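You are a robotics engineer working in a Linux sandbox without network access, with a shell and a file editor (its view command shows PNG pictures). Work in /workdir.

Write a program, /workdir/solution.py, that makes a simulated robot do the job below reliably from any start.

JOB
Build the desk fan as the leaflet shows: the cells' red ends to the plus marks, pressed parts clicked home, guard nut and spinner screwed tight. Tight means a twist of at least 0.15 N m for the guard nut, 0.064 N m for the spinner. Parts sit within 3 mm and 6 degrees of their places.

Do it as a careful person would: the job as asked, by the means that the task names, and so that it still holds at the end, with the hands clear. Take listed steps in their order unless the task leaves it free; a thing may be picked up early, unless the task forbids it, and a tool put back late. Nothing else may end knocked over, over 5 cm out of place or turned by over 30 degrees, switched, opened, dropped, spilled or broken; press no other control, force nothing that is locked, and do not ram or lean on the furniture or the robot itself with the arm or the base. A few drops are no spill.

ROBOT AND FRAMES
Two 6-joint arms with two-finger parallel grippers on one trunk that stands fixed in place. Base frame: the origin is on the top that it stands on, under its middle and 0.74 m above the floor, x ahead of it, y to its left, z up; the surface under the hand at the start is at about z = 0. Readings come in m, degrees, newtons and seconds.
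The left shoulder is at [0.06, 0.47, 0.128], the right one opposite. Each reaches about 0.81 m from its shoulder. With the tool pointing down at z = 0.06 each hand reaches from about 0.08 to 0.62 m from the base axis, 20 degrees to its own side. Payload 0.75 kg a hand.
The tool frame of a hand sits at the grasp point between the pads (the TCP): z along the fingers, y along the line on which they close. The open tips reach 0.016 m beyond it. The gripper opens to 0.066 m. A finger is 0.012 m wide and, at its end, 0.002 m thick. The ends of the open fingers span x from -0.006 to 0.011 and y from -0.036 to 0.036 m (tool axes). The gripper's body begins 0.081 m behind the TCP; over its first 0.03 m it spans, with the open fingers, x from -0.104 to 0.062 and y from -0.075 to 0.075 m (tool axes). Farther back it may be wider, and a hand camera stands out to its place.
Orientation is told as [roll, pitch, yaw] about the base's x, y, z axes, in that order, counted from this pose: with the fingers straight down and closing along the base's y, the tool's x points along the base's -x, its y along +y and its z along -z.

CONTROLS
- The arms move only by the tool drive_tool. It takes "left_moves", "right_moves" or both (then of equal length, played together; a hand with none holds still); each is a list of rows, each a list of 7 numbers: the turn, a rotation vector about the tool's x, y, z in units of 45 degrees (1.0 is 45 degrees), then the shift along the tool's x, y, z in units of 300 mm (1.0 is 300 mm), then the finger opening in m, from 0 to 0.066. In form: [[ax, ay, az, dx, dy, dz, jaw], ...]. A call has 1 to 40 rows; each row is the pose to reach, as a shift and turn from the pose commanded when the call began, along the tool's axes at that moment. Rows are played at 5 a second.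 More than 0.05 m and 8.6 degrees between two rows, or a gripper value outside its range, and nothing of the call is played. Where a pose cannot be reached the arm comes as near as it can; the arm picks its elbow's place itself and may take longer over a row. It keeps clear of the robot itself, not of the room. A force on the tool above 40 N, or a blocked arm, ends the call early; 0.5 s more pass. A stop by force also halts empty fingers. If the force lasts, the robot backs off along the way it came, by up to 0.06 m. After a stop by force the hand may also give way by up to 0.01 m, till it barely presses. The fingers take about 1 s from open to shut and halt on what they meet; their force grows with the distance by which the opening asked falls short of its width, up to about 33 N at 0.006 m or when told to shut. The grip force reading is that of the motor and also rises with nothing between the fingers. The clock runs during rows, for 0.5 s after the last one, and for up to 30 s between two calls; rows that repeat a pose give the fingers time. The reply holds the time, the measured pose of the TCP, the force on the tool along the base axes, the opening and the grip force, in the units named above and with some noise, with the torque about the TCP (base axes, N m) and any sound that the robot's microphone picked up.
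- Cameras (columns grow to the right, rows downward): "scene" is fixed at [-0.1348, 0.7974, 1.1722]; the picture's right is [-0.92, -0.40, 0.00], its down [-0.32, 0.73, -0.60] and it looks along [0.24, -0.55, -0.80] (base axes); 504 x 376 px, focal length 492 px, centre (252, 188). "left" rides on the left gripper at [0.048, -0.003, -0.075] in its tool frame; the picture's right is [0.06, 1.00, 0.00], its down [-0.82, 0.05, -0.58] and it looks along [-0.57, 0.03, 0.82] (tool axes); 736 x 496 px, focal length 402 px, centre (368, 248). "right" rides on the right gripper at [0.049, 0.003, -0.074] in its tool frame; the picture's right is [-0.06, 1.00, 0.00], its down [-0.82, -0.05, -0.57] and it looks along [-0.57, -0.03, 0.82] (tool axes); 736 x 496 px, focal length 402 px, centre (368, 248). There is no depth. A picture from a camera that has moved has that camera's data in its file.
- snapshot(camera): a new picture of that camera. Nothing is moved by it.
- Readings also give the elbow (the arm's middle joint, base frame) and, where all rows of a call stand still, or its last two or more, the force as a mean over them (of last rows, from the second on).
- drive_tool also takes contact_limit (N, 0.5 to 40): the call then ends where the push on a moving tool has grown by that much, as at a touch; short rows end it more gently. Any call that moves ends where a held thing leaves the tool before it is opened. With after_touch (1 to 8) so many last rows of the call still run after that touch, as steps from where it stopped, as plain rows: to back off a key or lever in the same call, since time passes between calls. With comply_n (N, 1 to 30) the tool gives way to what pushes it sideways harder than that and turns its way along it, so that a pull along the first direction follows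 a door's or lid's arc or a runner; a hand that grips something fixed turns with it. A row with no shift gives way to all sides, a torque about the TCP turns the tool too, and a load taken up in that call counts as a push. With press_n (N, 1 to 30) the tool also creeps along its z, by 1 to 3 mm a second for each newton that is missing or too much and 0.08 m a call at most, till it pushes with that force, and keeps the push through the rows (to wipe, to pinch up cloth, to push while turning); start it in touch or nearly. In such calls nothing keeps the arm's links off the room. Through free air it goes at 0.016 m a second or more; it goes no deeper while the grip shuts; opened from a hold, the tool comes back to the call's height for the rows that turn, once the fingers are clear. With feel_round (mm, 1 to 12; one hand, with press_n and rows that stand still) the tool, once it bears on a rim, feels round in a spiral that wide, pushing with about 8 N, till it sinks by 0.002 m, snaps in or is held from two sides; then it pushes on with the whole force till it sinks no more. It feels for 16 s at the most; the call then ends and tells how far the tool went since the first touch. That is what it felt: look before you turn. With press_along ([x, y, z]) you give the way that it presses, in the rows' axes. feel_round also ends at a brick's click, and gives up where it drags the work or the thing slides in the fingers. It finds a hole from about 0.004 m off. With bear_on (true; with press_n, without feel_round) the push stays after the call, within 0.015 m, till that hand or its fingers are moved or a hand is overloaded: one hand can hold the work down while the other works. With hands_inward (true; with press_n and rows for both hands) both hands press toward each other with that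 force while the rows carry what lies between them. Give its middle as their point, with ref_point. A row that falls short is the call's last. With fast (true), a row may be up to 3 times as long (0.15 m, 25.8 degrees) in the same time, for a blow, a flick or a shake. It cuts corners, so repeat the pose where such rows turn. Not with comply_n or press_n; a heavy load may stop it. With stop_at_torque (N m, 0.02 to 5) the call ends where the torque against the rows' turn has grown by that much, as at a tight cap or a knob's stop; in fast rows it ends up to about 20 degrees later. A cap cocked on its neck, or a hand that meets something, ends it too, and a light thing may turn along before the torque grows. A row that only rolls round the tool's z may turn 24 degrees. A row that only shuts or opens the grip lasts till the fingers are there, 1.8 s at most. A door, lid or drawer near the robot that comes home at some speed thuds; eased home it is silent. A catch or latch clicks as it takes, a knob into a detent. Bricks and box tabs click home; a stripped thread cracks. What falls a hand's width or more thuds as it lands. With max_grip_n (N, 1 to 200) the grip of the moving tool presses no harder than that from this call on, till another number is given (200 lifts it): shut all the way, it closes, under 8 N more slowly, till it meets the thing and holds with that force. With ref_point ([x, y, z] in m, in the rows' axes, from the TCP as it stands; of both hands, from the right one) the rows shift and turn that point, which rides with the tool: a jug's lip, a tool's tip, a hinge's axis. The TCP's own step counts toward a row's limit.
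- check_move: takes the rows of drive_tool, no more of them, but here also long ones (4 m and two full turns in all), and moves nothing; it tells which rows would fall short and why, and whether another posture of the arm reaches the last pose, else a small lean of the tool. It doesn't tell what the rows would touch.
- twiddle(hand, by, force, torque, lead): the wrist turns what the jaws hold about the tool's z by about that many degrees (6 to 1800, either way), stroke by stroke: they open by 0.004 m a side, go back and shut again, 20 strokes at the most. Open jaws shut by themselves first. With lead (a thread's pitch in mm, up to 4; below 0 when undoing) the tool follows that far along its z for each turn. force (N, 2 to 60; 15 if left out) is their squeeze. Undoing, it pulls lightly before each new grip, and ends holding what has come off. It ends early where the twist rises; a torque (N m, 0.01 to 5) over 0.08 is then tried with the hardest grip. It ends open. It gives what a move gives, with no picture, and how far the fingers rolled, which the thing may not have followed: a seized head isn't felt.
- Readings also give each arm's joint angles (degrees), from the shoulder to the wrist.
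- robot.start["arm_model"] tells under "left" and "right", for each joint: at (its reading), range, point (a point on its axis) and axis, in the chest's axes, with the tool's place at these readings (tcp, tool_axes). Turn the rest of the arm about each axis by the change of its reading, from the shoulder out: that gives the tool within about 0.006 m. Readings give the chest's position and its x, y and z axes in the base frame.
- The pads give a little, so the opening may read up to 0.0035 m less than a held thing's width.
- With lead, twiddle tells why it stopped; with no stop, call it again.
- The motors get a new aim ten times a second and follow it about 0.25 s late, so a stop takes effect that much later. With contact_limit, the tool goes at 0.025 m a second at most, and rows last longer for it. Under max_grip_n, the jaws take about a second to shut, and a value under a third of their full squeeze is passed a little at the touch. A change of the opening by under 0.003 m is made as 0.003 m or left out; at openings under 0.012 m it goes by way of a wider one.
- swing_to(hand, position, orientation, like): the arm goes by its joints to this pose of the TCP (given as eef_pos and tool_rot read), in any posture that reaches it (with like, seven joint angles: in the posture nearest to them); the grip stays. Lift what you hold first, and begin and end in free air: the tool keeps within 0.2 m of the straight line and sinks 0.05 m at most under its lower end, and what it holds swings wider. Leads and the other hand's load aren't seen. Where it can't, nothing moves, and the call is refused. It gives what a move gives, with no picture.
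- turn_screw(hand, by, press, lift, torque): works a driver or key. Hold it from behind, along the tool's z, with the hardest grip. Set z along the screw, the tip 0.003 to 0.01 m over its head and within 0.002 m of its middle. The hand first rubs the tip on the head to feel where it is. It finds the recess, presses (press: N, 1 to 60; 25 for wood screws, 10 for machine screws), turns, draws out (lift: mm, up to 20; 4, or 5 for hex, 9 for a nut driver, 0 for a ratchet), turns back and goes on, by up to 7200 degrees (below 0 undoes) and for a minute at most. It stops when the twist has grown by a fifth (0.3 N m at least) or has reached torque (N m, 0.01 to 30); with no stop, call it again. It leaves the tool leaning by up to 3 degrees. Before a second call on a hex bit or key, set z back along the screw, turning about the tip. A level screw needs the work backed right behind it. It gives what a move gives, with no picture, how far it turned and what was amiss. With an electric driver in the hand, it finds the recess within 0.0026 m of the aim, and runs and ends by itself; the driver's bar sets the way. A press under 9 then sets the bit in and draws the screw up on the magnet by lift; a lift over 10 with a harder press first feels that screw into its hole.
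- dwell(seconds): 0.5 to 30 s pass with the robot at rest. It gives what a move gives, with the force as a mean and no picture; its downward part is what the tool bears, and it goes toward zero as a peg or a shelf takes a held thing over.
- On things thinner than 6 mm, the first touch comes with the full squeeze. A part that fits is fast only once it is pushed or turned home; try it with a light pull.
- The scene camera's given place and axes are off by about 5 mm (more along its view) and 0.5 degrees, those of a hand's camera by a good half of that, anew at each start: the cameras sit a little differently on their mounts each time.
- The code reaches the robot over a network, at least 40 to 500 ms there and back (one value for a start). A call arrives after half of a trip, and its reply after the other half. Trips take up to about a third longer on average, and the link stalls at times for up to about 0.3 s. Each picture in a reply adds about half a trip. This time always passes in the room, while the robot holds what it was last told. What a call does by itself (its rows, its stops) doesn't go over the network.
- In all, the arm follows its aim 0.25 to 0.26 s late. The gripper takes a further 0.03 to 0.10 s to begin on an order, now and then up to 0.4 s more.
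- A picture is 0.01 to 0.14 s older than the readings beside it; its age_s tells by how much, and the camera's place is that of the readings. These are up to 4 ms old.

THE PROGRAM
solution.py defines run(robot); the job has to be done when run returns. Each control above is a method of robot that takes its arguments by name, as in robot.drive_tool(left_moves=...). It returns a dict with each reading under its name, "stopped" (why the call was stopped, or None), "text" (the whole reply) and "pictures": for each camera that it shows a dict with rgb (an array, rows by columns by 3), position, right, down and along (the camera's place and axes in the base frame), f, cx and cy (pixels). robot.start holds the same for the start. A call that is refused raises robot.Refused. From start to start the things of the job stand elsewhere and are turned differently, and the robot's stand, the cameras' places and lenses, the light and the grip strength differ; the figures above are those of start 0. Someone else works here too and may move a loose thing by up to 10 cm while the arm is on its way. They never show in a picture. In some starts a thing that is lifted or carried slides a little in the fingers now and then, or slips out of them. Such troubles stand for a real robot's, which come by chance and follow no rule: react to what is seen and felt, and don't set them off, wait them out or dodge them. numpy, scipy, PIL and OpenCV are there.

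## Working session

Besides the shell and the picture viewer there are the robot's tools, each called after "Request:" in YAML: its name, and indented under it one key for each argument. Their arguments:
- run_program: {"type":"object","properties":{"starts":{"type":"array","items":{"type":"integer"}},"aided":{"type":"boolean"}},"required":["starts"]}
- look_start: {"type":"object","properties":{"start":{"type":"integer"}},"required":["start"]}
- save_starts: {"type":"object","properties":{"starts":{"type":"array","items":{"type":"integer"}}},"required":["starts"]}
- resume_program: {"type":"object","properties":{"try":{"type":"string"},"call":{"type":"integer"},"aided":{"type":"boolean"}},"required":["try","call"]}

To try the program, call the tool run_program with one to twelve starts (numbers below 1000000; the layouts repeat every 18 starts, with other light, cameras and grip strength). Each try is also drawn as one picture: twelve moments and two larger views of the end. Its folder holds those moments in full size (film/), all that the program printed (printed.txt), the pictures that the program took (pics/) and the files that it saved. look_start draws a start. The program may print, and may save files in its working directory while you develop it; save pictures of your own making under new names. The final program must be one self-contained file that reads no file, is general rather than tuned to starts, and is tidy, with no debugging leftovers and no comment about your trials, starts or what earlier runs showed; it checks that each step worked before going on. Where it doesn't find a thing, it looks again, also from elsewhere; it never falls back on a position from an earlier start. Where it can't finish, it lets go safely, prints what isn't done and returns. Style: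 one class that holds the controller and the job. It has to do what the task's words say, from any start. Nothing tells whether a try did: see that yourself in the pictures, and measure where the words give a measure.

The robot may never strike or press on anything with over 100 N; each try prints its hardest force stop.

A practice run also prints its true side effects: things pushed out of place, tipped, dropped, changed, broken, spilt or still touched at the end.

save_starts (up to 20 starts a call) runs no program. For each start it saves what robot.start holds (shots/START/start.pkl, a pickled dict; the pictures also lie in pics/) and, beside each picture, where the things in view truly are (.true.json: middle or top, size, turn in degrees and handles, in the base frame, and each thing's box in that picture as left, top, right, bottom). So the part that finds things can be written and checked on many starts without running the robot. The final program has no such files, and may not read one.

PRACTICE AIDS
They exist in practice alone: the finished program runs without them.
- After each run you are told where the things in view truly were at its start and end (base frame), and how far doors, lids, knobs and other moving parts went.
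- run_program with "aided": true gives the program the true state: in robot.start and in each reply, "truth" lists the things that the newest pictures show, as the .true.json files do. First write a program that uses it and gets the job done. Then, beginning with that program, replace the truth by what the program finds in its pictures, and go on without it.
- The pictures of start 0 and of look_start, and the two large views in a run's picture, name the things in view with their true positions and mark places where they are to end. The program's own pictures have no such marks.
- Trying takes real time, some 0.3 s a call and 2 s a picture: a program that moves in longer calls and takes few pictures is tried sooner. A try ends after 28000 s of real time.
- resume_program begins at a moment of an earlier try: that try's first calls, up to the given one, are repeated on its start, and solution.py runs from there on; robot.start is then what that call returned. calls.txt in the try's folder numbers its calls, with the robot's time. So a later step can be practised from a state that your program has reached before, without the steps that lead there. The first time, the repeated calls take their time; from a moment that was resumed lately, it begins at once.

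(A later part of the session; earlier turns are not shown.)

```bash
cd /workdir; cat src/50_arm.py
```

```text
# ---------------------------------------------------------------- arms
# Joints: waist, shoulder, elbow, forearm roll, wrist pitch, wrist roll.

SHOULDERS = {"left": np.array([60.0, 470.0, 128.0]), "right": np.array([60.0, -470.0, 128.0])}
UPPER_ARM, FOREARM, WRIST, KINK = 305.85, 300.0, 199.8, 11.22
JOINT_ENDS = np.array([[-174, -103, 16, -174, 3, -174], [174, 69, 177, 174, 125, 174]])
JOINT_RANGE = np.array([[-170, -98, 26, -70, 18, -165], [170, 66, 170, 70, 122, 165]])
LEVEL_RANGE = np.array([[-170, -98, 26, -150, 30, -165], [170, 66, 170, 150, 115, 165]])
STIFFNESS = np.array([43, 265, 227, 10.4, 37, 10.4])  # N m per radian
# Degrees by which the joints sag and have play, and what a metre of the wrist's reach adds to that.
SAG = np.array([(0, 0.11, -0.35, 0, 0, 0), (0, -3.14, 0, 0, 0, 0)])
PLAY = np.array([(0.14, 0.53, 0.43, 0.13, 0.25, 0.2), (0, 1.4, 0, 0, 0, 0)])
FOOT_WEIGHT = 5.3
STILL = np.array([0.015, 0.02, 0.03, 0.04, 0.04, 0.15])
LAZY = np.array([0, 0, 1.5, 0.5, 0, 0.4])
WIDEST = 66.0
FINGER_GREY = np.array([0.97, 1.0, 0.92])

# Balls (x, y, z, radius) that fill a shut finger and the rest of the hand, in the tool's frame.
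FINGER_BALLS = np.array([(-1, 1, 16, 1.2), (7, 1, 16, 1.2), (-2.5, 3, 9, 2.5), (7.5, 3, 9, 2.5), (-4, 5.5, -1, 4.5),
                         (8, 5.5, -1, 4.5), (-7, 9, -14, 6.5), (9, 9, -14, 6.5), (-10, 13, -31, 9.5),
                         (10, 13, -31, 9.5), (-12, 15, -55, 15), (17, 15, -55, 15)])
HAND_BALLS = np.array([(0, -55, -103, 24), (0, -20, -103, 24), (0, 20, -103, 24), (0, 55, -103, 24), (42, 0, -92, 24),
                       (42, 0, -125, 26), (-45, 0, -115, 30), (-80, 0, -118, 30), (0, 0, -145, 45), (0, 0, -200, 45)])


def joint_frames(hand, q):
    """For each joint a frame on its axis, and last the tool's frame."""
    frames = [shift(*SHOULDERS[hand]) @ rot_z(q[0])]
    for link in (rot_y(q[1] + KINK), shift(z=UPPER_ARM) @ rot_y(q[2] - KINK), shift(z=FOREARM) @ rot_z(q[3]),
                 rot_y(q[4]), rot_z(q[5]), shift(z=WRIST)):
        frames.append(frames[-1] @ link)
    return frames


def forward(hand, q):
    return joint_frames(hand, q)[-1]


def joint_twists(hand, q, frame):
    """How a frame that rides on the tool moves, in its own axes, per degree of each joint."""
    return np.column_stack([adjoint(inverse(frame) @ at)[:, 3 + axis]
                            for at, axis in zip(joint_frames(hand, q), (2, 1, 1, 2, 1, 2))])


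def solve(hand, tool):
    """The joints that give the tool this pose; a pose beyond reach gets a straight arm."""
    wrist = carry(tool, (0, 0, -WRIST)) - SHOULDERS[hand]
    bend = np.arccos(np.clip((wrist @ wrist - UPPER_ARM ** 2 - FOREARM ** 2) / (2 * UPPER_ARM * FOREARM), -1, 1))
    lift = (np.arctan2(np.hypot(*wrist[:2]), wrist[2])
            - np.arctan2(FOREARM * np.sin(bend), UPPER_ARM + FOREARM * np.cos(bend)))
    rest = inverse(rot_z(bearing(wrist)) @ rot_y(np.degrees(lift + bend))) @ tool
    return np.r_[bearing(wrist), np.degrees(lift) - KINK, np.degrees(bend) + KINK, bearing(rest[:2, 2]),
                 tilt_of(rest), bearing((-rest[2, 0], rest[2, 1]))]


def from_base(arm, t):
    return norm(t[:2, 3] - SHOULDERS[arm.name][:2])


def slack(arm, tool, limits=JOINT_RANGE):
    """By how many degrees the nearest joint stays within its range; below zero the pose is out of reach.

    The elbow's degrees count less: the straighter it is, the more of its friction reads as a force."""
    q = solve(arm.name, tool) - arm.offsets[:6]
    return min(((q - limits[0]) / (1, 1, 3, 1, 1, 1)).min(), (limits[1] - q).min(), (from_base(arm, tool) - 100) / 4)


def levers(arm, q):
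    """The torque on each joint, in N m, per N with which the finger tips bear down."""
    return -joint_twists(arm.name, q, shift(*(forward(arm.name, q) @ TIPS)[:3, 3]))[2] * np.degrees(1) / 1000


def loaded(arm):
    return arm.part is not None and arm.part.name == "foot"


def dead_band(arm, q):
    """The middle and half the width of the range of commands over which friction holds the joints at q."""
    reach = (1, from_base(arm, joint_frames(arm.name, q)[4]) / 1000)
    load = np.degrees(levers(arm, q) * FOOT_WEIGHT / STIFFNESS) if loaded(arm) else 0
    return q - arm.offsets[:6] + reach @ SAG + arm.sag - load, reach @ PLAY


def aimed(arm, goal, q, movers):
    """The joints q, with the movers so changed that the finger tips, or the part that they hold, lie as at the goal.

    Two movers leave the height as it comes."""
    q, frame, count = q.copy(), arm.grip if arm.part else TIPS, len(movers)
    for _ in range(2):
        at = shift(*(forward(arm.name, q) @ frame)[:3, 3])
        slopes = joint_twists(arm.name, q, at)[:count, movers]
        q[movers] += np.linalg.solve(slopes.T @ slopes + 0.2 * np.eye(count), slopes.T @ (goal @ frame - at)[:count, 3])
    return q


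def straight(hand, start, end, count):
    """Joints along the tool's straight way from one pose to another."""
    turn = turn_of(inverse(start) @ end)
    return [solve(hand, pose((start @ spin(k * turn))[:3, :3], start[:3, 3] + k * (end[:3, 3] - start[:3, 3])))
            for k in np.linspace(0, 1, count + 1)]


def paced(hand, path, speed):
    """The path's points for one row after the other: about `speed` mm apart, and easing in and out."""
    path = np.array(path)
    steps = np.abs(np.diff(path, axis=0))
    tools = [forward(hand, q) for q in path]
    moves = np.array([twist_of(inverse(a) @ b) for a, b in zip(tools, tools[1:])])
    cost = np.maximum(np.linalg.norm(moves[:, :3], axis=1) / speed,
                      np.maximum(np.linalg.norm(moves[:, 3:], axis=1), steps.max(1)) / 7.5)
    marks = np.r_[0, np.cumsum(cost + 1e-6)]
    count = int(np.ceil(marks[-1])) + (2 if marks[-1] > 2 else 0)
    rates = np.minimum(np.minimum(np.arange(1, count + 1), np.arange(count, 0, -1)) / 3, 1)
    return [np.array([np.interp(m, marks, joint) for joint in path.T]) for m in np.cumsum(rates) / rates.sum() * marks[-1]]


def hand_balls(gap):
    finger = FINGER_BALLS + (0, gap / 2, 0, 0)
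    return np.vstack([finger, finger * (1, -1, 1, 1), HAND_BALLS])


def finger_corners(gap, side, z):
    """The corners of a finger's cross-section at a place along the tool."""
    middle, share = TIPS[0, 3], (TIPS[2, 3] - z) / 46
    return rectangle(middle - 5 - 16.1 * share, middle + 5 + 9.5 * share,
                     side * (gap / 2 + 4.5 * share), side * (gap / 2 + 1.8 + 19.8 * share), z)


def fingers_shape(gap):
    fingers = [solid(finger_corners(gap, s, TIPS[2, 3]) + finger_corners(gap, s, -29), DARK) for s in (1, -1)]
    both = trimmed(shape(*fingers), lambda x, y, z: z > -19)
    both.edges[:, 12] = 0
    return both


def finger_mask(view, tool, gap):
    """The pixels that the fingers hide."""
    mask = np.zeros(view.image.shape[:2], np.uint8)
    for s in (1, -1):
        root = [c for z in (-43, -70) for c in rectangle(-26, 32, s * (gap / 2 + 5), s * (gap / 2 + 27), z)]
        for corners in (finger_corners(gap, s, TIPS[2, 3]) + finger_corners(gap, s, -43), finger_corners(gap, s, -32) + root):
            pixels = np.clip(project(view, carry(tool, corners)), -5000, 5000)
            cv2.fillConvexPoly(mask, cv2.convexHull(np.round(pixels).astype(np.int32)), 1)
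    return cv2.dilate(mask, np.ones((9, 9)))


def white_balance(view, tool, gap):
    """The gains that take the camera's colour cast away, going by the grey of the fingers."""
    colour = np.median(view.image[cv2.erode(finger_mask(view, tool, gap), np.ones((41, 41))) > 0], axis=0)
    return FINGER_GREY * colour[1] / colour


# ---------------------------------------------------------------- calibration
# The joints read a little off and the cameras sit a little off. Both are constant, so they follow
# from sightings of things that stand still on the mat, and of the fingers.

OFFSET_SIGMAS = np.r_[1.5, 1.0, 1.0, 3.5, 3.5, 3.5, 4, 4, 4, 0.35, 0.35, 0.35]
SIGHT_SIGMAS = np.array([0.35, 0.35, 0.35, 0.08, 0.08, 0.08])


def sighting(samples, noise=SIGHT_SIGMAS):
    """What the view tells of the body's pose as seen from the camera.

    Its `spot` is to stand for the body's place on the mat; it stays None for the fingers."""
    view, item = samples.view, samples.body
    gaps, weights = misfit(samples, 0.8)
    slopes = sensitivities(samples)[0] * np.sqrt(weights / 2.5)[:, None]
    known, pull = slopes.T @ slopes, slopes.T @ (gaps * np.sqrt(weights / 2.5))
    relative = inverse(view.pose) @ item.pose
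    size_error = (0.3 + 3 * ramp(relative[2, 3], 220, 300)) / np.ptp(samples.pixels, axis=0).max()
    blur = noise + (0, 0, size_error * relative[2, 3], 0, 0, 0)
    spread = adjoint(inverse(relative)) * blur
    soften = np.linalg.inv(np.eye(6) + known @ spread @ spread.T)
    return SimpleNamespace(arm=view.arm, joints=view.joints, relative=relative, known=soften @ known, pull=soften @ pull,
                           spot=None)


def camera_of(arm, joints):
    return forward(arm.name, joints + arm.offsets[:6]) @ arm.mount @ from_twist(arm.offsets[6:])


def calibrate(arms, sightings):
    """Sets the arms' offsets and the spots' poses so that they explain the sightings."""
    spots = list({id(s.spot): s.spot for s in sightings if s.spot is not None}.values())
    start = {id(node): 12 * k for k, node in enumerate(arms)}
    start.update({id(spot): 12 * len(arms) + 6 * k for k, spot in enumerate(spots)})
    size = 12 * len(arms) + 6 * len(spots)
    for tolerance in (3000, 300, 60, 20, 20):
        matrix, vector = np.zeros((size, size)), np.zeros(size)

        def add(index, slopes, known, pull):
            matrix[np.ix_(index, index)] += slopes.T @ known @ slopes
            vector[index] += slopes.T @ pull

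        for arm in arms:
            add(start[id(arm)] + np.arange(12), np.eye(12), np.diag(OFFSET_SIGMAS ** -2), -arm.offsets / OFFSET_SIGMAS ** 2)
        for spot in spots:
            firm = np.array([100, 100, 0.3, 0.1, 0.1, 30]) ** -2.0
            upright = twist_of(inverse(spot.pose) @ shift(*spot.pose[:2, 3]) @ rot_z(yaw_of(spot.pose)))
            add(start[id(spot)] + np.arange(6), np.eye(6), np.diag(firm), firm * upright)
        for s in sightings:
            joints, camera = s.joints + s.arm.offsets[:6], camera_of(s.arm, s.joints)
            index = start[id(s.arm)] + np.arange(12)
            slopes = -np.c_[joint_twists(s.arm.name, joints, camera @ s.relative), adjoint(inverse(s.relative))]
            if s.spot is None:
                where, slopes[:, :6] = forward(s.arm.name, joints), 0
            else:
                where, index, slopes = s.spot.pose, np.r_[index, start[id(s.spot)] + np.arange(6)], np.c_[slopes, np.eye(6)]
            miss = twist_of(inverse(camera @ s.relative) @ where)
            s.misfit = miss @ s.known @ miss
            trust = 1 / (1 + s.misfit / tolerance)
            add(index, slopes, trust * s.known, trust * (s.pull - s.known @ miss))
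        doubt = np.linalg.inv(matrix)
        change = doubt @ vector
        for arm in arms:
            own = slice(start[id(arm)], start[id(arm)] + 12)
            arm.offsets, arm.doubt = arm.offsets + change[own], doubt[own, own]
        for spot in spots:
            spot.pose = spot.pose @ from_twist(change[start[id(spot)]:][:6])
```

```bash
cd /workdir; head -300 src/60_builder.py
```

```text
# ---------------------------------------------------------------- the robot and the job

STAND = np.array([disc(52, 900)] + [disc(r, top, at[:2]) for at in SHOULDERS.values() for r, top in ((108, 80), (80, 190))])
NEAREST_LEAFLET = (385, -290, 290)
# Poses of the left tool (x, y, z, yaw, lean) that show its half of the mat; the right tool mirrors them.
VANTAGES = np.array([(170, 160, 300, 0, 15), (400, 230, 270, 45, 20), (450, 440, 300, -90, 15),
                     (540, 410, 280, -165, 20), (330, 330, 310, -135, 20), (370, 100, 310, -165, 20)])
DETOURS = np.array([(0, 0, 0, 0, 0), (-30, 30, -30, 20, -5), (-30, -10, -50, -15, 0)])
# Ways to look at a point: the tool's yaw, its lean and the pitch of the arm's plane.
OUTLOOKS = ((0, 0, 10), (90, 10, 20), (150, 0, 30), (-90, 10, 20))
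# Twists by which a part may lie off its seat.
ASKEW = np.array([(0, 0, 0, 0, 0, 0), (0, 0, 7, 0, 0, 0)] + [np.r_[0, 0, 5, 0, 0, 0] + sign * size * np.eye(6)[axis]
                 for axis, size in ((0, 5), (1, 5), (3, 10), (4, 10)) for sign in (1, -1)])
IDEAL_AXIS = np.array([240, 5])
STROKE = (-150, 120)
PINCH_GAP = 46.0
NEAR_BASE = 240.0
MOST_SLANTED = 118.0
# Farther from the shoulder than this the foot is too heavy to lift; with a straighter elbow, friction reads as an overload.
LIFTING_REACH, LOADED_ELBOW = 535.0, 55.0


class Setback(Exception):
    """A step went wrong; another try may put it right."""


def alike(thing, t, mm, degrees):
    """Whether the thing stands at that pose, as far as its looks tell."""
    return (norm(thing.pose[:2, 3] - t[:2, 3]) < mm
            and abs(wrap(yaw_of(thing.pose) - yaw_of(t), thing.kind.period or 1)) < degrees)


def apart(thing, other):
    """The least distance between the outlines of two things, seen from above."""
    return min(distances(a.kind.blocks, upright(a.pose), carry(upright(b.pose, -99), b.kind.rim)).min()
               for a, b in ((thing, other), (other, thing)))


def footprint(part, margin):
    """The part as something to keep away from. One that has fallen counts as round."""
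    if not (margin or fallen(part.pose)):
        return part
    bounds = np.array([disc(max(part.kind.radius, part.kind.height / 2) + margin, part.kind.height)])
    return obstacle(bounds, shift(*carry(part.pose, part.kind.shape.middle)[:2]))


def tipped(arm):
    """By how many degrees the held part has turned between the pads."""
    return tilt_of(inverse(arm.first_grip) @ arm.grip)


def in_fan(goal):
    return goal[2, 3] > 1 and tilt_of(goal) < 45


def on_its_side(part, spot):
    """The pose in which a toppled part would lie level at a spot."""
    level = spin(unit(np.cross(UP, part.pose[:3, 2])) * (90 - tilt_of(part.pose))) @ pose(part.pose[:3, :3])
    t = spot @ level @ rot_z(wrap(bearing(level[2, :2]), 90)) @ shift(*-part.kind.shape.middle)
    return raised(t, -carry(t, part.kind.shape.edges[:, :3])[:, 2].min())


def awkward(tool):
    """A mark against fingers that slant far, or that do not close on a level line."""
    return max(128 - tilt_of(tool), 0) / 2 + 30 * max(abs(tool[2, 1]) - 0.2, 0)


def parking(arm):
    return shift(280, 437 * arm.side, 200) @ DOWN


def imagined(name, t):
    return SimpleNamespace(kind=KIT[name], pose=t)


class FanBuilder:
    def __init__(self, robot):
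        self.robot, self.reply = robot, robot.start
        self.arms = [self.new_arm(name) for name in SHOULDERS]
        self.parts, self.fan, self.fixtures, self.walls = [], [], [], [wedge(*NEAREST_LEAFLET)]
        self.sightings, self.tried, self.lane = [], [], []
        self.site, self.last_seen, self.clicks, self.sweeps, self.holdups = None, None, 0, 0, 0
        self.steps = [("finding the parts", "survey"), ("placing the foot", "place_foot")]
        self.steps += [(f"fitting the {'second ' * index}{name}", "install", name, index)
                       for name, sort in KIT.items() for index in range(len(sort.seats))]

    # ------------------------------------------------------------ readings and plain moves

    def new_arm(self, name):
        read, view = self.read_tool(name), make_view(self.reply["pictures"][name])
        return SimpleNamespace(name=name, side=np.sign(SHOULDERS[name][1]), aim=read, adrift=True, parked=False,
                               mount=inverse(read) @ view.pose, balance=white_balance(view, read, WIDEST),
                               offsets=np.zeros(12), doubt=np.diag(OFFSET_SIGMAS ** 2), sag=np.zeros(6),
                               jaw=WIDEST, part=None, grip=None, first_grip=None, width=0.0)

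    def call(self, control, **arguments):
        """Uses a control, and keeps count of the joints that are heard to click home or to come apart."""
        reply = getattr(self.robot, control)(**arguments)
        heard = str(reply.get("heard"))
        self.clicks += heard.count("snap") - heard.count("pop")
        if control not in ("snapshot", "check_move"):
            self.reply = reply
        return reply

    def read_tool(self, name):
        rot = Rotation.from_euler("xyz", self.reply[name + "_tool_rot"], degrees=True).as_matrix()
        return pose(rot, 1000 * np.array(self.reply[name + "_eef_pos"])) @ DOWN

    def read_joints(self, arm):
        return solve(arm.name, self.read_tool(arm.name))

    def joints(self, arm):
        return self.read_joints(arm) + arm.offsets[:6]

    def tool(self, arm):
        """Where the tool truly is."""
        return forward(arm.name, self.joints(arm))

    def gap(self, arm):
        return 1000 * self.reply[arm.name + "_grip_width"]

    def rows(self, arm, aims):
        moves = [twist_of(inverse(arm.aim) @ aim) for aim in aims]
        return {arm.name + "_moves": [np.r_[move[3:] / 45, move[:3] / 300, arm.jaw / 1000].tolist() for move in moves]}

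    def play(self, arm, aims, **options):
        """Commands one tool pose a row. False tells that the arm was stopped or fell short."""
        steps, last, longer = [], arm.aim, 3 if options.get("fast") else 1
        for aim in aims:
            move = twist_of(inverse(last) @ aim)
            count = int(np.ceil(max(norm(move[:3]) / 49, norm(move[3:]) / 8.4, 0.5) / longer))
            steps += [last @ from_twist(move * k / count) for k in range(1, count + 1)]
            last = aim
        arm.parked = False
        for first in range(0, len(steps), 40):
            reply = self.call("drive_tool", **self.rows(arm, steps[first:first + 40]), **options)
            arm.aim = steps[:first + 40][-1]
            cut = reply["stopped"] or any("as far as" in key for key in reply)
            if cut:
                self.take_command(arm)
            self.check_grip(arm, cut)
            if cut:
                return False
        return True

    def take_command(self, arm):
        """Makes the commanded pose known again after a call that changed it by itself."""
        arm.aim, arm.adrift = forward(arm.name, dead_band(arm, self.joints(arm))[0]), True
        angles = Rotation.from_matrix((arm.aim @ DOWN)[:3, :3]).as_euler("xyz", degrees=True)
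        try:
            self.call("swing_to", hand=arm.name, position=(arm.aim[:3, 3] / 1000).tolist(), orientation=angles.tolist())
        except self.robot.Refused:
            arm.aim = self.read_tool(arm.name)
        else:
            arm.adrift = False

    def check_grip(self, arm, wait=False):
        """Fingers that have closed further than the part allows have lost it."""
        if arm.part and wait:
            self.play(arm, [arm.aim] * 5)
        if arm.part and self.gap(arm) < min(0.8 * arm.width, arm.width - 1.3):
            part, arm.part = arm.part, None
            part.pose = self.tool(arm) @ arm.grip
            if part.seat is not None and norm((part.pose - self.place_of(part))[:3, 3]) < 40:
                raise Setback(f"the {part.name} slipped out of the fingers at its place")
            self.lose(part, "slipped out of the fingers")

    def follow(self, arm, path, rest=2, free=True):
        """Takes the joints along a path, leading each by its sag and its play, and rests them there."""
        start = here = self.joints(arm)
        heading, aims = np.zeros(6), []
        middle, play = dead_band(arm, path[-1])
        for q in np.clip(path, *JOINT_ENDS + path[-1] - middle + np.outer((1, -1), play)):
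            moving = np.abs(q - here) > STILL
            heading, here = np.where(moving, np.sign(q - here), heading), np.where(moving, q, here)
            middle, play = dead_band(arm, here)
            aims.append(middle + heading * play)
        if rest:
            aims += aims[-1:] * (rest - 1) + [middle + heading * play * (1, 0, 0, 1, 1, 1)]
        done = self.play(arm, [forward(arm.name, aim) for aim in aims])
        if free and not done and norm((self.tool(arm) - forward(arm.name, here))[:3, 3]) > 12:
            self.holdups += 1
            raise Setback(f"the {arm.name} arm was held up on its way")
        if free and done and rest and not arm.adrift:
            trust = ramp(np.abs(here - start).max(), -20, 15) * np.array([1, 0.25, 0.25, 1, 1, 1])
            arm.sag = np.clip(arm.sag + trust * (here - self.joints(arm)), -2, 2)
        return done

    def glide(self, arm, goal, speed=12, rest=2, free=True):
        """Takes the tool straight to a pose."""
        start = self.tool(arm)
        count = 1 + int(norm(goal[:3, 3] - start[:3, 3]) / 15 + norm(turn_of(inverse(start) @ goal)) / 10)
        return self.follow(arm, paced(arm.name, straight(arm.name, start, goal, count), speed), rest, free)

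    def rise(self, arm, by):
        tool = self.tool(arm)
        self.glide(arm, self.lifted(arm, tool, tool[2, 3] + by), speed=8 if loaded(arm) else 20)

    def miss(self, arm, goal):
        """How far the finger tips, or the part that they hold, lie from their place at the goal."""
        return ((self.tool(arm) - goal) @ (arm.grip if arm.part else TIPS))[:3, 3]

    def nearby(self, arm, goal):
        """Joints for a pose close by. Since joints start with a jerk, those that can be spared stay as they are."""
        here, exact = self.joints(arm), solve(arm.name, goal)
        return aimed(arm, goal, np.where(np.abs(exact - here) < LAZY, here, exact), [0, 1, 4])

    def creep(self, arm, goal, free=True):
        self.follow(arm, paced(arm.name, [self.joints(arm), self.nearby(arm, goal)], 12), free=free)

    def trim(self, arm, goal, movers=(0, 4), free=True):
        """Takes up most of a small miss with the joints that move finely: the waist and those of the wrist."""
        here = self.joints(arm)
        self.follow(arm, [here + 0.8 * (aimed(arm, goal, here, list(movers)) - here)], free=free)

    def sink(self, arm, goal, within=0.5, deep=1.0):
        """Comes down on a pose in ever shorter steps."""
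        for tries in range(16):
            miss, slackness = self.miss(arm, goal), 1 + max(tries - 6, 0) / 5
            if miss[2] > 4:
                self.glide(arm, raised(goal, 6 if miss[2] > 10 else 2.5))
            elif abs(miss[2]) > deep * slackness:
                self.creep(arm, raised(goal, 0.3 if miss[2] > 0 else 1))
            elif norm(miss[:2]) > within * slackness:
                self.trim(arm, goal)
            else:
                return
        raise Setback(f"the {arm.name} hand does not get to its place")

    def roll(self, arm, by, pace=24, **options):
        """Turns the wrist alone."""
        count = max(1, int(np.ceil(abs(by) / pace)))
        aims = [arm.aim @ rot_z(by * k / count) for k in range(1, count + 1)]
        return self.play(arm, aims + aims[-1:] * 3, fast=abs(by) / count > 8, **options)

    def set_jaw(self, arm, width):
        arm.jaw = float(np.clip(width, 0, WIDEST))
        self.play(arm, [arm.aim] * 2)

    def push(self, arm, force, over=None):
        """Bears down with so many N, where the tool is or straight over a pose, and with no side load."""
        goal = self.tool(arm)
        if over is not None:
            goal = raised(over, goal[2, 3] - over[2, 3])
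        q = self.nearby(arm, goal)
        (middle, play), torques = dead_band(arm, q), levers(arm, q)
        start = solve(arm.name, arm.aim)
        end = middle + play * np.sign(torques) * (np.abs(torques) > 0.05) + np.degrees(torques * force / STIFFNESS)
        return self.play(arm, [forward(arm.name, start + (end - start) * min(k / 3, 1)) for k in range(1, 6)])

    # ------------------------------------------------------------ keeping clear

    def holder(self, part):
        return next((arm for arm in self.arms if arm.part is part), None)

    def standing(self, *without):
        """The parts on the mat or in the fan, but for those named."""
        return [p for p in self.parts if not self.holder(p) and all(p is not other for other in without)]

    def loose(self, *without):
        return self.standing(*without, *self.fan)

    def rooms(self, tool, gap, things, arm=None):
        """The least distances of a hand from the things and the room, and from the stand.

        With an arm it is on its way, with what it holds; without, the fingers go for a grip and may near the mat."""
        balls = hand_balls(gap)
        if arm and arm.part:
            points = carry(arm.grip, arm.part.kind.rim)
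            balls = np.vstack([balls, np.c_[points, np.zeros(len(points))]])
        points = carry(tool, balls[:, :3])
        rooms = [distances(thing.kind.blocks, thing.pose, points) for thing in things]
        rooms += [(planes[:, :3] @ points.T + planes[:, 3:]).max(0) for planes in self.walls]
        rooms += [points[:, 2] if arm else np.where(balls[:, 3] < 20, np.inf, points[:, 2])]
        return (np.array([np.min(rooms, axis=0), distances(STAND, np.eye(4), points)]) - balls[:, 3]).min(1)

    def clearance(self, tool, gap, things, arm=None):
        return self.rooms(tool, gap, things, arm).min()

    def lifted(self, arm, tool, level):
        """The pose raised to a level, and drawn toward the shoulder as far as it takes to keep the elbow bent."""
        high = raised(tool, max(level - tool[2, 3], 0))
        inward = unit(np.r_[SHOULDERS[arm.name][:2] - tool[:2, 3], 0])
        carrying = arm.part and arm.part.seat is None
        bend = min(solve(arm.name, tool)[2] - 1, LOADED_ELBOW) if carrying else 0
        for pull in range(0, 200, 5):
            if solve(arm.name, shift(*pull * inward) @ high)[2] > max(bend, JOINT_RANGE[0, 2]):
                return shift(*pull * inward) @ high
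        return tool

    def way(self, arm, start, goal):
        """How good the lowest clear way up, over and down is, and its legs. The robot itself looks out for its stand."""
        things, ways = self.standing() + self.fixtures, []
        for level in (0, 70, 100, 130, 160, 190, 220, 250, 280):
            ends = [self.lifted(arm, end, level) for end in (start, goal)]
            over = np.linspace(*[solve(arm.name, end) for end in ends], 16)
            rooms = np.min([self.rooms(forward(arm.name, q), WIDEST, things, arm) for q in over], axis=0)
            ways.append((np.minimum(rooms - 22, 0) @ (1, 0.3) - level / 100, ends, over))
            if rooms.min() >= 22:
                break
```

```bash
cd /workdir; tail -n +301 src/60_builder.py
```

```text
        worth, ends, over = max(ways, key=lambda way: way[0])
        legs = [straight(arm.name, start, ends[0], 6), over, straight(arm.name, ends[1], goal, 6)]
        return worth, [leg for leg in legs if np.ptp(leg, axis=0).max() > 0.01 or leg is over]

    def travel(self, arm, goal, rest=2, alone=True):
        """Goes to a pose, the other arm being out of the way. Where it is tight, or after a holdup, it goes round by its own side."""
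        if alone:
            self.park(self.arms[arm is self.arms[0]])
        if arm.adrift:
            self.take_command(arm)
        worth, legs = self.way(arm, self.tool(arm), goal)
        if worth < -10 or self.holdups % 2:
            out, back = self.way(arm, self.tool(arm), parking(arm)), self.way(arm, parking(arm), goal)
            if min(out[0], back[0]) > worth + 4 - 10 * (self.holdups % 2):
                legs = out[1] + back[1]
        self.follow(arm, [q for leg in legs for q in paced(arm.name, leg, 15 if loaded(arm) else 35)], rest)

    def meets_itself(self, arm, tool, gap):
        """Whether the robot tells that the hand, so far open, would meet its own base on coming down to the pose."""
        if from_base(arm, tool) > NEAR_BASE:
            return False
        self.park(arm)
        if arm.jaw != gap:
            self.set_jaw(arm, gap)
            self.park(arm)
        closer = shift(*6 * unit((SHOULDERS[arm.name] - tool[:3, 3]) * (1, 1, 0))) @ tool
        down = [solve(arm.name, raised(closer, up)) - arm.offsets[:6] for up in range(72, -4, -15)]
        here = self.read_joints(arm)
        over = np.r_[down[0][0], here[1:5], down[0][5]]
        way = [(here + over) / 2, over] + down
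        return "body" in self.call("check_move", **self.rows(arm, [forward(arm.name, q) for q in way]))["text"]

    def park(self, arm):
        if not arm.parked:
            self.travel(arm, parking(arm), rest=0, alone=False)
            arm.parked = True

    # ------------------------------------------------------------ looking

    def look(self, arm):
        view = make_view(self.call("snapshot", camera=arm.name)["pictures"][arm.name], arm.balance)
        view.arm, view.joints, view.gap = arm, self.read_joints(arm), self.gap(arm)
        return self.orient(view)

    def orient(self, view):
        """Gives the view the camera's pose as the present calibration has it."""
        arm = view.arm
        view.tool, view.read = forward(arm.name, view.joints + arm.offsets[:6]), camera_of(arm, view.joints)
        slopes = np.c_[joint_twists(arm.name, view.joints + arm.offsets[:6], view.read), np.eye(6)]
        view.sigmas = np.sqrt(np.diag(slopes @ arm.doubt @ slopes.T) + (1.5 * SIGHT_SIGMAS) ** 2)
        view.pose = view.read.copy()
        view.mask = finger_mask(view, view.tool, view.gap)
        return view

    def look_from(self, arm, tools):
        """A view from the first of these poses that is within reach and clear, as a list of one or none."""
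        for tool in tools:
            if slack(arm, tool) > 0 and self.clearance(tool, WIDEST, self.standing(), arm) > 22:
                arm.jaw = arm.jaw if arm.part else WIDEST
                self.travel(arm, tool)
                return [self.look(arm)]
        return []

    def look_round(self, arm, point, distance):
        """Views of a point from one side after the other."""
        plane = rot_z(bearing(point - SHOULDERS[arm.name]))
        for yaw, lean, pitch in OUTLOOKS:
            tools = [plane @ rot_y(-pitch - more) @ rot_z(arm.side * yaw) @ DOWN @ rot_y(lean) for more in (0, 10, 20, 30, -10)]
            ahead = carry(arm.mount, distance * unit((0, -0.2, 1)))
            yield from self.look_from(arm, [shift(*point - carry(tool, ahead)) @ tool for tool in tools])

    def sweep(self, arm, detour):
        """Views of the arm's half of the mat."""
        views = []
        for vantage in VANTAGES:
            views += self.look_from(arm, [shift(x, arm.side * y, z) @ rot_z(arm.side * yaw) @ DOWN @ rot_y(lean)
                                          for x, y, z, yaw, lean in (vantage + detour, vantage)])
        return views

    def free_arms(self, point):
        """The arms that hold nothing, the one nearer to the point first."""
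        return sorted((arm for arm in self.arms if not arm.part), key=lambda arm: norm(point - SHOULDERS[arm.name]))

    def sight(self, view, thing, reach=0):
        """Fits a thing that stands on the mat to the view, within so many pixels of where it is believed to be."""
        item, others = body(thing.kind.shape, thing.pose), screens(self.standing(thing))
        if reach:
            slide(view, item, others, reach)
        return settle(view, thing.kind, item, others)

    def sight_fingers(self, view):
        """Finds the camera's place in the hand from the fingers in the picture."""
        view.mask, view.pose = None, view.read.copy()
        item = body(fingers_shape(view.gap), view.tool, free=False)
        pixels, _ = best_shift(view, item, [], 36)
        view.pose = view.pose @ shift(*-pixels / 4)
        found = fit([(view, item)], [tie(None, view, view.read, OFFSET_SIGMAS[6:])], reaches=(16, 10, 6, 3))[0]
        if found.share > 0.7:
            self.sightings.append(sighting(found.samples, 0.2 * SIGHT_SIGMAS))
        self.orient(view)

    def note(self, part, finds):
        """Keeps what the fits tell of the part's place, for calibrating."""
        for found in finds:
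            if found.sighting and part.pose[2, 3] < 1:
                found.sighting.spot = part.spot
                self.sightings.append(found.sighting)

    def recalibrate(self, views=()):
        calibrate(self.arms, self.sightings)
        for part in self.loose():
            if any(s.spot is part.spot for s in self.sightings):
                part.pose = upright(part.spot.pose)
        for view in views:
            self.orient(view)

    def missing(self, names=KIT):
        return [name for name in names if sum(p.name == name for p in self.parts) < KIT[name].count]

    def add(self, name, t):
        self.parts.append(SimpleNamespace(name=name, kind=KIT[name], pose=t, spot=SimpleNamespace(pose=t),
                                          seat=None, rise=0.0, stuck=False))
        return self.parts[-1]

    def take_stock(self, views, names):
        """Adds the parts of the named kinds that the views agree on, and calibrates on them."""
        reach = 8 + 18 * max((view.sigmas[3:].max() for view in views), default=0)
        finds = []
        for find in (f for view in views for f in hunt(view, names, self.standing())):
            if not any(f.kind is find.kind and alike(f, find.pose, 4, 8) for f in finds):
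                find.views = [view for view in views if shown_share(view, find) > 0.5]
                find.checks = [self.sight(view, find, reach) for view in find.views]
                find.support = sum(check.score or -0.15 * (check.count > 60) for check in find.checks)
                finds.append(find)
        for find in sorted(finds, key=lambda f: -f.support):
            sort = find.kind
            if find.support > 0.3 and self.missing([sort.name]) and all(
                    distances(p.kind.blocks, p.pose, [find.pose[:3, 3]])[0] > 0.5 * sort.core for p in self.loose()):
                cradled = sort.name == "cell" and np.mean(
                    [mat_beside(view, check.pose) for view, check in zip(find.views, find.checks) if check.good]) < 0.4
                self.note(self.add(sort.name, upright(find.pose, CRADLE * cradled)), find.checks)
        self.recalibrate(views)

    def lose(self, part, why):
        self.parts = [p for p in self.parts if p is not part]
        self.fan = [p for p in self.fan if p is not part]
        middle = carry(part.pose, part.kind.shape.middle)
        drop = min([middle[2]] + [distances(p.kind.blocks, p.pose, [middle])[0] for p in self.fan])
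        self.last_seen = middle - UP * max(drop - part.kind.shape.middle[2], 0)
        raise Setback(f"the {part.name} {why}")

    def suspected(self, views, name):
        return list(suspects(views, KIT[name], self.standing() + self.fixtures, self.last_seen)[:2])

    def look_for(self, point, distance):
        """Looks round a point for the parts that are missing, however they may lie. Returns the views."""
        views = list(self.look_round(self.free_arms(point)[0], point, distance))
        finds = {name: find_lying(views, KIT[name], self.suspected(views, name) + [point], self.standing(), self.fixtures)
                 for name in self.missing() if len(views) > 1}
        finds = {name: t for name, t in finds.items() if t is not None}
        self.take_stock(views, self.missing([name for name in KIT if name not in finds or hardly_fallen(finds[name])]))
        for name in self.missing(finds):
            self.add(name, upright(finds[name]) if hardly_fallen(finds[name]) else finds[name])
        return views

    def search(self, distance):
        """Looks for the parts that are missing: first round the place where one was lost, then everywhere."""
        for arm in [None] + self.free_arms(self.last_seen):
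            if arm is None:
                views = self.look_for(self.last_seen, distance)
            else:
                views = self.sweep(arm, DETOURS[self.sweeps % len(DETOURS)])
                self.take_stock(views, self.missing())
            for name in self.missing():
                for point in self.suspected(views, name):
                    if self.missing([name]):
                        self.look_for(point, 200 + KIT[name].radius)
            if not self.missing():
                return
        self.sweeps += 1
        raise Setback("not found: " + ", ".join(self.missing()))

    def locate(self, arm, part, reach=0):
        """Measures from close by where a part is, and tells whether that is still where it was."""
        view = self.look(arm)
        if part.seat is not None:
            return bool(self.sight_fan(view, part))
        for pixels, looser in ((reach, 0), (80, 0), (80, 3)):
            view.sigmas[2] += looser
            found = self.sight(view, part, pixels)
            if found.good:
                break
        else:
            self.lose(part, "is not where it was")
        turned = right_way_up([view], part.kind, found.pose)
        if fallen(turned):
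            part.pose = turned
            return turned is found.pose
        stayed = alike(part, found.pose, 12, 8)
        part.pose = found.pose if part.kind.period else shift(*found.pose[:3, 3]) @ rot_z(yaw_of(part.pose))
        part.spot = SimpleNamespace(pose=part.pose)
        return stayed

    def sight_held(self, view, guess, sigmas, reaches):
        """Fits the part in the hand, starting from a guess of how it lies there."""
        view.pose, view.free = view.read.copy(), False
        item = body(view.arm.part.kind.shape, view.tool @ guess)
        found = fit([(view, item)], [tie(None, item, item.pose, sigmas, inverse(guess) @ TIPS)], reaches=reaches)[0]
        found.grip, view.free = inverse(view.tool) @ item.pose, True
        return found

    def measure_grip(self, view, again=True):
        """Finds how the part lies in the hand. It may have slid between the pads, or turned about them."""
        arm = view.arm
        found = self.sight_held(view, arm.grip, (1.5, 0.3, 1.5, 1, 2, 1.5), (12, 8, 5, 3))
        steady = (0.25, 0.25, 0.12, 0.5, 0.3, 0.5) if again else (1.0, 0.3, 1.5, 0.5, 0.3, 1.5)
        unmoved = self.sight_held(view, arm.grip, steady, (6, 3) if again else (12, 8, 5, 3))
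        found = unmoved if unmoved.share > found.share - 0.08 else found
        for spread in (1, 2):
            if found.share < 0.65:
                others = [self.sight_held(view, TIPS @ from_twist(spread * np.array([x, 0, z, 0, turn, 0])) @ inverse(TIPS) @ arm.grip,
                                          (3, 0.5, 3, 5, 8, 5), (16, 10, 6, 3))
                          for x, z, turn in product((-5, 0, 5), (0, 3, 6), (-12, 0, 12))]
                found = max([found] + [f for f in others if f.count > 25 and f.share > max(found.share + 0.1, 0.62)],
                            key=lambda f: f.share)
        if found.share < 0.5:
            raise Setback(f"the {arm.part.name} is not seen in the hand")
        grip = found.grip @ rot_z(0 if arm.part.kind.period else -yaw_of(inverse(arm.grip) @ found.grip))
        arm.grip = inverse(view.tool) @ keyed(view, arm.part.kind, view.tool @ grip)
        return found

    def fitted(self, name):
        return [p for p in self.fan if p.name == name]

    def place_of(self, part):
        """The part's place in the fan, going by the part that carries it."""
        parent = self.fitted(part.kind.parent)[0]
        return upright(parent.pose @ inverse(parent.seat) @ part.seat, part.seat[2, 3])

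    def sight_fan(self, view, doubtful=None):
        """Fits the fan as far as it is built, and moves it to where the hand sees it. False if it is not there.

        A doubtful part is left free to be off its place; the fit of that part is returned."""
        arm, view.pose = view.arm, view.read.copy()
        parts = self.fan + [doubtful] * (doubtful is not None and all(p is not doubtful for p in self.fan))
        bodies = [body(p.kind.built, p.pose) for p in parts]
        ties = [tie(None, view, view.read, view.sigmas), tie(None, bodies[0], upright(parts[0].pose), (1, 1, 0.3, 0.1, 0.1, 1.5))]
        for part, item in zip(parts[1:], bodies[1:]):
            carrier = [p.name for p in parts].index(part.kind.parent)
            play = (3, 3, 2, 3, 3, 6) if part is doubtful else (0.15,) * 6 if part.kind.clicks else (0.5, 0.5, 0.5, 0.4, 0.4, 0.8)
            ties.append(tie(bodies[carrier], item, inverse(parts[carrier].seat) @ raised(part.seat, part.rise), play))
        held = [body(arm.part.kind.shape, view.tool @ arm.grip, free=False, grow=1.0)] if arm.part else []
        finds = fit([(view, item) for item in bodies], ties, held, (14, 9, 5, 3), most=350)
        sure = [found for found, part in zip(finds, parts) if part is not doubtful]
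        if sum(found.count * (found.share - 0.42) for found in sure) < 15:
            return False
        for part, item in zip(parts, bodies):
            part.pose = view.read @ inverse(view.pose) @ item.pose
        return next((found for found, part in zip(finds, parts) if part is doubtful), finds[0])

    def watch_fan(self, view, doubtful=None):
        """Sights the fan before the hand goes to it. If it has moved, it is looked for and the step begins anew."""
        found = self.sight_fan(view, doubtful)
        if not found:
            self.find_fan()
            raise Setback("the fan had moved")
        return found

    def find_fan(self):
        """Looks for the fan from the side, in case it has slid or turned."""
        foot = self.fan[0]
        middle = carry(foot.pose, (0, 15, 40))
        for arm in self.free_arms(middle):
            for view in self.look_round(arm, middle, 250):
                before, guesses = [p.pose for p in self.fan], []
                for yaw in range(-72, 73, 6):
                    item = body(foot.kind.shape, foot.pose @ on_axis(0) @ rot_z(yaw) @ inverse(on_axis(0)))
                    guesses.append((slide(view, item, [], 170), item.pose))
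                for _, guess in sorted(guesses, key=lambda g: -g[0])[:2]:
                    for part in self.fan:
                        part.pose = guess @ raised(part.seat, part.rise)
                    found = self.sight_fan(view)
                    if found and found.share > 0.6 and found.count > 100:
                        return
                for part, t in zip(self.fan, before):
                    part.pose = t
        raise Setback("the fan is not seen")
```

```bash
cd /workdir; head -290 src/70_job.py
```

```text
    # ------------------------------------------------------------ picking up and setting down

    def round_about(self, part):
        """What the hand has to keep clear of while it takes the part: not what the part lies on."""
        near, middle = 40 if part.pose[2, 3] > 1 else 0, carry(part.pose, part.kind.shape.middle)
        fixtures = [f for f in self.fixtures if distances(f.kind.blocks, f.pose, [middle * (1, 1, 0)])[0] > near]
        fan = [p for p in self.fan if part.seat is None and distances(p.kind.blocks, p.pose, [middle])[0] > 5]
        return fixtures + fan + self.loose(part)

    def appraise(self, arm, part, hold, lean, things):
        """How good a grip is, with the fingers leaning about the line on which they close. None if it is no good."""
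        grasp = raised(hold.tips, hold.lift * abs(np.sin(np.radians(lean)))) @ rot_y(lean) @ shift(z=hold.depth) @ inverse(TIPS)
        tool = part.pose @ grasp
        reach = min(slack(arm, tool), slack(arm, raised(tool, 30)))
        if reach < 0 or tilt_of(tool) < MOST_SLANTED or awkward(tool) > 9:
            return None
        gaps = np.minimum(hold.width + np.array([20, 12, 7] if part.seat is None else [part.kind.opening]), WIDEST)
        room, gap = max((min(self.clearance(tool, gap, things), (gap - hold.width) / 2), gap) for gap in gaps)
        key = (arm.name, id(part), id(hold), lean)
        q = solve(arm.name, tool)
        flaws = 4 * max(self.tried.count(key) - 1, 0) + max(LOADED_ELBOW - q[2], 0) / 2 * (part.name == "foot")
        flaws += awkward(tool)
        score = min(room, 8) + min(reach, 12) / 2 - abs(q[5]) / 100 - hold.cost - flaws
        return SimpleNamespace(score=score, easy=min(room, reach) > 3 and not flaws, key=key, arm=arm, width=hold.width,
                               grasp=grasp, gap=gap) if room > 1.5 else None

    def placing(self, arm, part, grip, goal):
        """Of the turns in which a part, held thus, fits a goal, the one that suits the arm best. None if none does.

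        A plan keeps more to spare than is needed once the part is in the hand."""
        spare, options = -2 * (arm.part is part), []
        things = self.fixtures + (self.loose(part) if in_fan(goal) else self.standing(part))
        gap = min(part.kind.grips[0].width + part.kind.opening, WIDEST)
        for turn in part.kind.turns:
            tool = goal @ rot_z(turn) @ inverse(grip)
            reach = min(slack(arm, raised(tool, up)) for up in (0, part.kind.entry + 25))
            if reach > spare and tilt_of(tool) > MOST_SLANTED + 5 * spare and self.clearance(tool, gap, things) > 1 + spare:
                room = self.clearance(raised(tool, 8), gap, self.fan if in_fan(goal) else things)
                options.append((min(reach, 12) + min(room, 6) - abs(solve(arm.name, tool)[5]) / 60 - awkward(tool), turn))
        return rot_z(max(options)[1]) if options else None

    def choose(self, part, goals):
        """The best hand and grip to take the part to one of the goals. The fingers point down as far as can be at both ends."""
        things, chosen, ideal = self.round_about(part), [], (tilt_of(part.pose) + tilt_of(goals[0])) / 2
        holds = part.kind.grips + (part.kind.rescues if part.seat is None and fallen(part.pose) else [])
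        for most in sorted(range(0, 150, 10), key=lambda most: abs(most - ideal))[:2 if in_fan(goals[0]) else 5]:
            plans = [self.appraise(arm, part, hold, lean, things)
                     for arm in self.free_arms(part.pose[:3, 3]) for hold in holds for lean in {most, -most}]
            for plan in sorted(filter(None, plans), key=lambda plan: -plan.score):
                if (any(self.placing(plan.arm, part, inverse(plan.grasp), goal) is not None for goal in goals)
                        and not self.meets_itself(plan.arm, part.pose @ plan.grasp, plan.gap)):
                    plan.score -= abs(most - ideal) / 4
                    chosen.append(plan)
                    break
            if chosen and chosen[-1].easy:
                break
        return max(chosen, key=lambda plan: plan.score, default=None)

    def take(self, part, goals):
        """Picks the part up so that it can be brought to one of the goals. Returns the arm, or None if no grip serves."""
        if self.holder(part):
            return self.holder(part)
        plan = goals and self.choose(part, goals)
        if not plan:
            return None
        self.tried.append(plan.key)
        arm, tool = plan.arm, part.pose @ plan.grasp
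        arm.jaw = WIDEST if from_base(arm, tool) > NEAR_BASE else plan.gap
        self.travel(arm, self.lifted(arm, tool, tool[2, 3] + 60))
        stayed = self.locate(arm, part, 40)
        if stayed:
            arm.jaw = plan.gap
            over = np.clip(part.kind.height + 8 - (plan.grasp @ TIPS)[2, 3], 15, 22)
            self.glide(arm, raised(part.pose @ plan.grasp, over), speed=20)
            stayed = self.locate(arm, part)
        if not stayed:
            raise Setback(f"the {part.name} has moved")
        self.sink(arm, part.pose @ plan.grasp)
        grip = inverse(self.tool(arm)) @ part.pose
        grip[1, 3] = inverse(plan.grasp)[1, 3]
        self.set_jaw(arm, 0)
        self.play(arm, [arm.aim] * 2)
        if not max(plan.width - 4, 1) < self.gap(arm) < plan.width + 2:
            self.set_jaw(arm, plan.gap)
            raise Setback(f"the fingers have not got hold of the {part.name}")
        arm.part, arm.grip, arm.first_grip, arm.width, part.stuck = part, grip, grip, self.gap(arm), False
        if loaded(arm) and self.lane:
            self.glide(arm, shift(*(self.lane[-1] - self.lane[0])[:2, 3], 1) @ self.tool(arm), speed=8, free=False)
        self.rise(arm, 35)
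        self.measure_grip(self.look(arm), again=False)
        return arm

    def let_go(self, arm, part):
        self.push(arm, 0)
        arm.part = None
        self.set_jaw(arm, self.gap(arm) + part.kind.opening)
        self.rise(arm, 45)

    def set_down(self, arm, goals):
        """Stands the held part on the mat, at the first of the goals that the arm can serve.

        A part that has swung between the pads swings back as it meets the mat."""
        def grip():
            return arm.first_grip if tipped(arm) > 12 else arm.grip

        part = arm.part
        turns = ((goal, self.placing(arm, part, grip(), goal)) for goal in goals)
        goal = next((goal @ turn for goal, turn in turns if turn is not None), None)
        if goal is None:
            raise Setback(f"there is no place to set the {part.name} down")
        self.travel(arm, raised(goal, 25) @ inverse(grip()))
        with suppress(Setback):
            self.measure_grip(self.look(arm))
            self.sink(arm, raised(goal, 2) @ inverse(grip()), within=1.0)
        if arm.part is None:
            raise Setback(f"the {part.name} slipped out of the fingers")
        self.glide(arm, raised(goal, -1.5) @ inverse(grip()), free=False)
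        part.pose, part.seat = self.tool(arm) @ grip(), None
        part.pose = part.pose if fallen(goal) else upright(part.pose)
        self.let_go(arm, part)
        self.locate(arm, part, 30)

    def hinders(self, thing, site, margin=0):
        """Whether a part would lie in the foot's way or under it, or too near the guards when its turn comes."""
        guard, names = imagined("back guard", site @ on_axis(0)), list(KIT)
        if any(apart(thing, imagined("foot", t)) < 8 + margin for t in self.lane[1:]):
            return True
        if norm((thing.pose - site)[:2, 3]) > thing.kind.radius + 190:
            return False
        if names.index(thing.kind.name) > names.index("back guard") and (
                apart(thing, guard) < 12 + margin
                or distances(guard.kind.blocks, guard.pose, [thing.pose[:3, 3]])[0] < 58 + margin):
            return True
        return apart(thing, imagined("foot", site)) < 22 + margin

    def free_spots(self, part, away_from=None):
        """Some clear places for the part, near it and within easy reach. After a holdup, the farthest ahead come first."""
        here, spots = part.pose[:2, 3], []
        others = [footprint(p, 40 * (p is away_from)) for p in self.standing(part)] + self.fixtures
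        places = [np.array([x, y]) for x in range(120, 521, 20) for y in range(-420, 421, 20)]
        for at in sorted(places, key=lambda at: norm(at - here)):
            spot = imagined(part.name, shift(*at) @ rot_z(yaw_of(part.pose) + 50 * len(spots)))
            rim = carry(spot.pose, spot.kind.rim)
            if (240 < min(norm(at - shoulder[:2]) for shoulder in SHOULDERS.values()) < 500
                    and all(norm(at - other[:2, 3]) > 30 for other in spots)
                    and distances(STAND, np.eye(4), rim).min() > 75
                    and all((planes[:, :3] @ rim.T + planes[:, 3:]).max(0).min() > 40 for planes in self.walls)
                    and not self.hinders(spot, self.site, 12) and all(apart(spot, other) > 28 for other in others)):
                spots.append(spot.pose)
                if len(spots) == 10:
                    break
        return sorted(spots, key=lambda spot: -spot[0, 3]) if self.holdups else spots

    def shoves(self, part, points):
        """The strokes of shut fingers that slide a part clear of what it lies against: (worth, arm, start, end, move)."""
        middle, things = carry(part.pose, part.kind.shape.middle), self.standing(part) + self.fixtures
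        for heading in range(0, 360, 5):
            course = shift(*middle[:2], min(middle[2], 9)) @ rot_z(heading + yaw_of(self.fan[0].pose if self.fan else part.pose))
            moves = np.outer(range(0, 131, 10), course[:3, 0])
            rooms = np.array([min(distances(t.kind.blocks, t.pose, points + move).min() for t in things) for move in moves])
            far = np.argmax(rooms > max(rooms[0] + 10, 22))
            if far and rooms[:far].min() > min(rooms[0], 3) - 1:
                back = carry(inverse(course), points)[:, 0].min()
                for arm, aside, turn in product(self.free_arms(middle), (0, -4, 4), range(0, 360, 90)):
                    tools = [course @ shift(back + x, aside) @ rot_z(turn) @ DOWN @ inverse(TIPS) for x in np.linspace(-12, 10 * far, 5)]
                    if min(slack(arm, tool) for tool in tools) > 3:
                        room = min(self.clearance(tool, 0, things) for tool in tools)
                        if room > 1:
                            yield min(room, 5) - far / 4 - abs(aside) / 3, arm, tools[0], tools[-1], moves[far]

    def make_room(self, part):
        """Frees a part that is hemmed in: it is pushed clear, or else its nearest neighbour is taken away."""
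        points = carry(part.pose, part.kind.shape.edges[::3, :3])
        shoves = list(self.shoves(part, points)) if points[:, 2].min() < 6 and part.name != "foot" else []
        if shoves:
            _, arm, start, end, move = max(shoves, key=lambda shove: shove[0])
            arm.jaw = 0.0
            self.travel(arm, raised(start, 45))
            self.sink(arm, start, within=1.0)
            self.glide(arm, end, speed=8, free=False)
            part.pose = shift(*move) @ part.pose
            self.lose(part, "had to be pushed clear")
        rooms = [(distances(p.kind.blocks, p.pose, points).min() - p.kind.height / 2, p) for p in self.loose(part)]
        room, neighbour = min(rooms, key=lambda option: option[0], default=(np.inf, None))
        if room < 25 and neighbour.name != "foot":
            self.relocate(neighbour, away_from=part)

    def relocate(self, part, away_from=None):
        """Takes the foot to the site, and any other part to a clear place. Failing that, it goes back where it stood.

        A toppled part that cannot be stood up from where it lies is first laid down at a better place."""
        spots = [self.site] if part.name == "foot" else self.free_spots(part, away_from)
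        sideways = [on_its_side(part, spot) for spot in spots if tilt_of(part.pose) > 45]
        arm = self.take(part, spots) or self.take(part, sideways)
        if not arm:
            if not away_from:
                self.make_room(part)
            raise Setback(f"the {part.name} cannot be moved")
        self.set_down(arm, spots + sideways + [part.pose] * (not in_fan(part.pose)))
        if fallen(part.pose):
            raise Setback(f"the {part.name} lies on its side")

    # ------------------------------------------------------------ joining

    def line_up(self, arm):
        """Measures the part in the hand and the fan under it, in one picture."""
        view = self.look(arm)
        self.measure_grip(view)
        self.watch_fan(view)

    def over_place(self, arm, up):
        """The tool's pose that has the held part so high over its place, and there clear of its spring."""
        return self.place_of(arm.part) @ shift(arm.part.kind.spring * (up > 0), 0, up) @ inverse(arm.grip)

    def height(self, arm):
        return self.miss(arm, self.over_place(arm, 0))[2]

    def check_level(self, arm):
        if tipped(arm) > 3 + 2 * len(self.tried):
            raise Setback(f"the {arm.part.name} has tipped in the fingers")

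    def approach(self, arm, seat):
        """Brings the held part to just over its seat. Since it hides much of the fan, the first look is from aside."""
        self.check_level(arm)
        part, entry = arm.part, arm.part.kind.entry
        part.seat, turn = seat, self.placing(arm, part, arm.grip, self.fan[0].pose @ seat)
        if turn is None:
            raise Setback(f"the {part.name} cannot reach its place as it is held")
        part.seat = seat @ turn
        aside = [self.over_place(arm, entry + 45) @ shift(25, y) for y in (70, -70)]
        for view in self.look_from(arm, sorted(aside, key=lambda tool: from_base(arm, tool))):
            self.watch_fan(view)
        self.travel(arm, self.over_place(arm, entry + 22))
        self.line_up(arm)
        self.sink(arm, self.over_place(arm, entry + 8), within=1.0, deep=2.0)
        self.line_up(arm)
        self.check_level(arm)
        self.sink(arm, self.over_place(arm, entry + 2))

    def lower(self, arm):
        """Works the held part down toward its seat, until it is there or gets no further."""
        clicks, lowest, stalls = self.clicks, self.height(arm), 0
        while self.clicks == clicks and lowest > 1.5 and stalls < 3:
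            goal = self.over_place(arm, max(self.height(arm) - 4 - stalls, 0.5))
            self.creep(arm, goal, free=False)
            if norm(self.miss(arm, goal)[:2]) > 0.7:
                self.trim(arm, goal, free=False)
            lowest, stalls = (self.height(arm), 0) if self.height(arm) < lowest - 0.8 else (lowest, stalls + 1)

    def bear_down(self, arm):
        """Pushes on the held part, and harder whenever it stops, until it clicks or has had what its kind takes."""
        sort, clicks, force = arm.part.kind, self.clicks, 3
        while self.clicks == clicks and force <= sort.force:
            before = self.height(arm)
            if not self.push(arm, force, self.over_place(arm, 0.5 * (force == 3))) or self.height(arm) < -4:
                return
            if self.height(arm) > before - 1:
                if force > 10 and self.height(arm) > sort.stall:
                    return
                force += 4

    def insert(self, arm):
        """Lowers the held part into its seat, pushes it down there and lets go."""
        part, sort, clicks = arm.part, arm.part.kind, self.clicks
        self.lower(arm)
        if self.clicks == clicks:
            self.bear_down(arm)
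        home, grip = self.clicks > clicks, arm.grip
        if sort.force > 10 and not home:
            with suppress(Setback):
                self.measure_grip(self.look(arm))
        if not home and (self.height(arm) > sort.stall or tilt_of(inverse(grip) @ arm.grip) > 6):
            self.push(arm, 0)
            self.rise(arm, sort.entry + 15)
            raise Setback(f"the {part.name} does not go in")
        part.rise = max(self.height(arm), 0) if sort.thread else sort.perch * (not home)
        part.pose = raised(self.place_of(part), part.rise)
        self.fan.append(part)
        self.let_go(arm, part)
        if not home:
            self.verify(arm, part)

    def seated(self, arm, part):
        """Whether a part that has been left in the fan sits at its place. If it is not there at all, it is lost."""
        askew = []
        for view in chain([self.look(arm)], self.look_round(arm, carry(self.place_of(part), part.kind.shape.middle), 200)):
            for guess in ASKEW:
                part.pose = raised(self.place_of(part), part.rise) @ from_twist(guess)
                found = self.sight_fan(view, part)
                if not found or found.share > 0.6:
```

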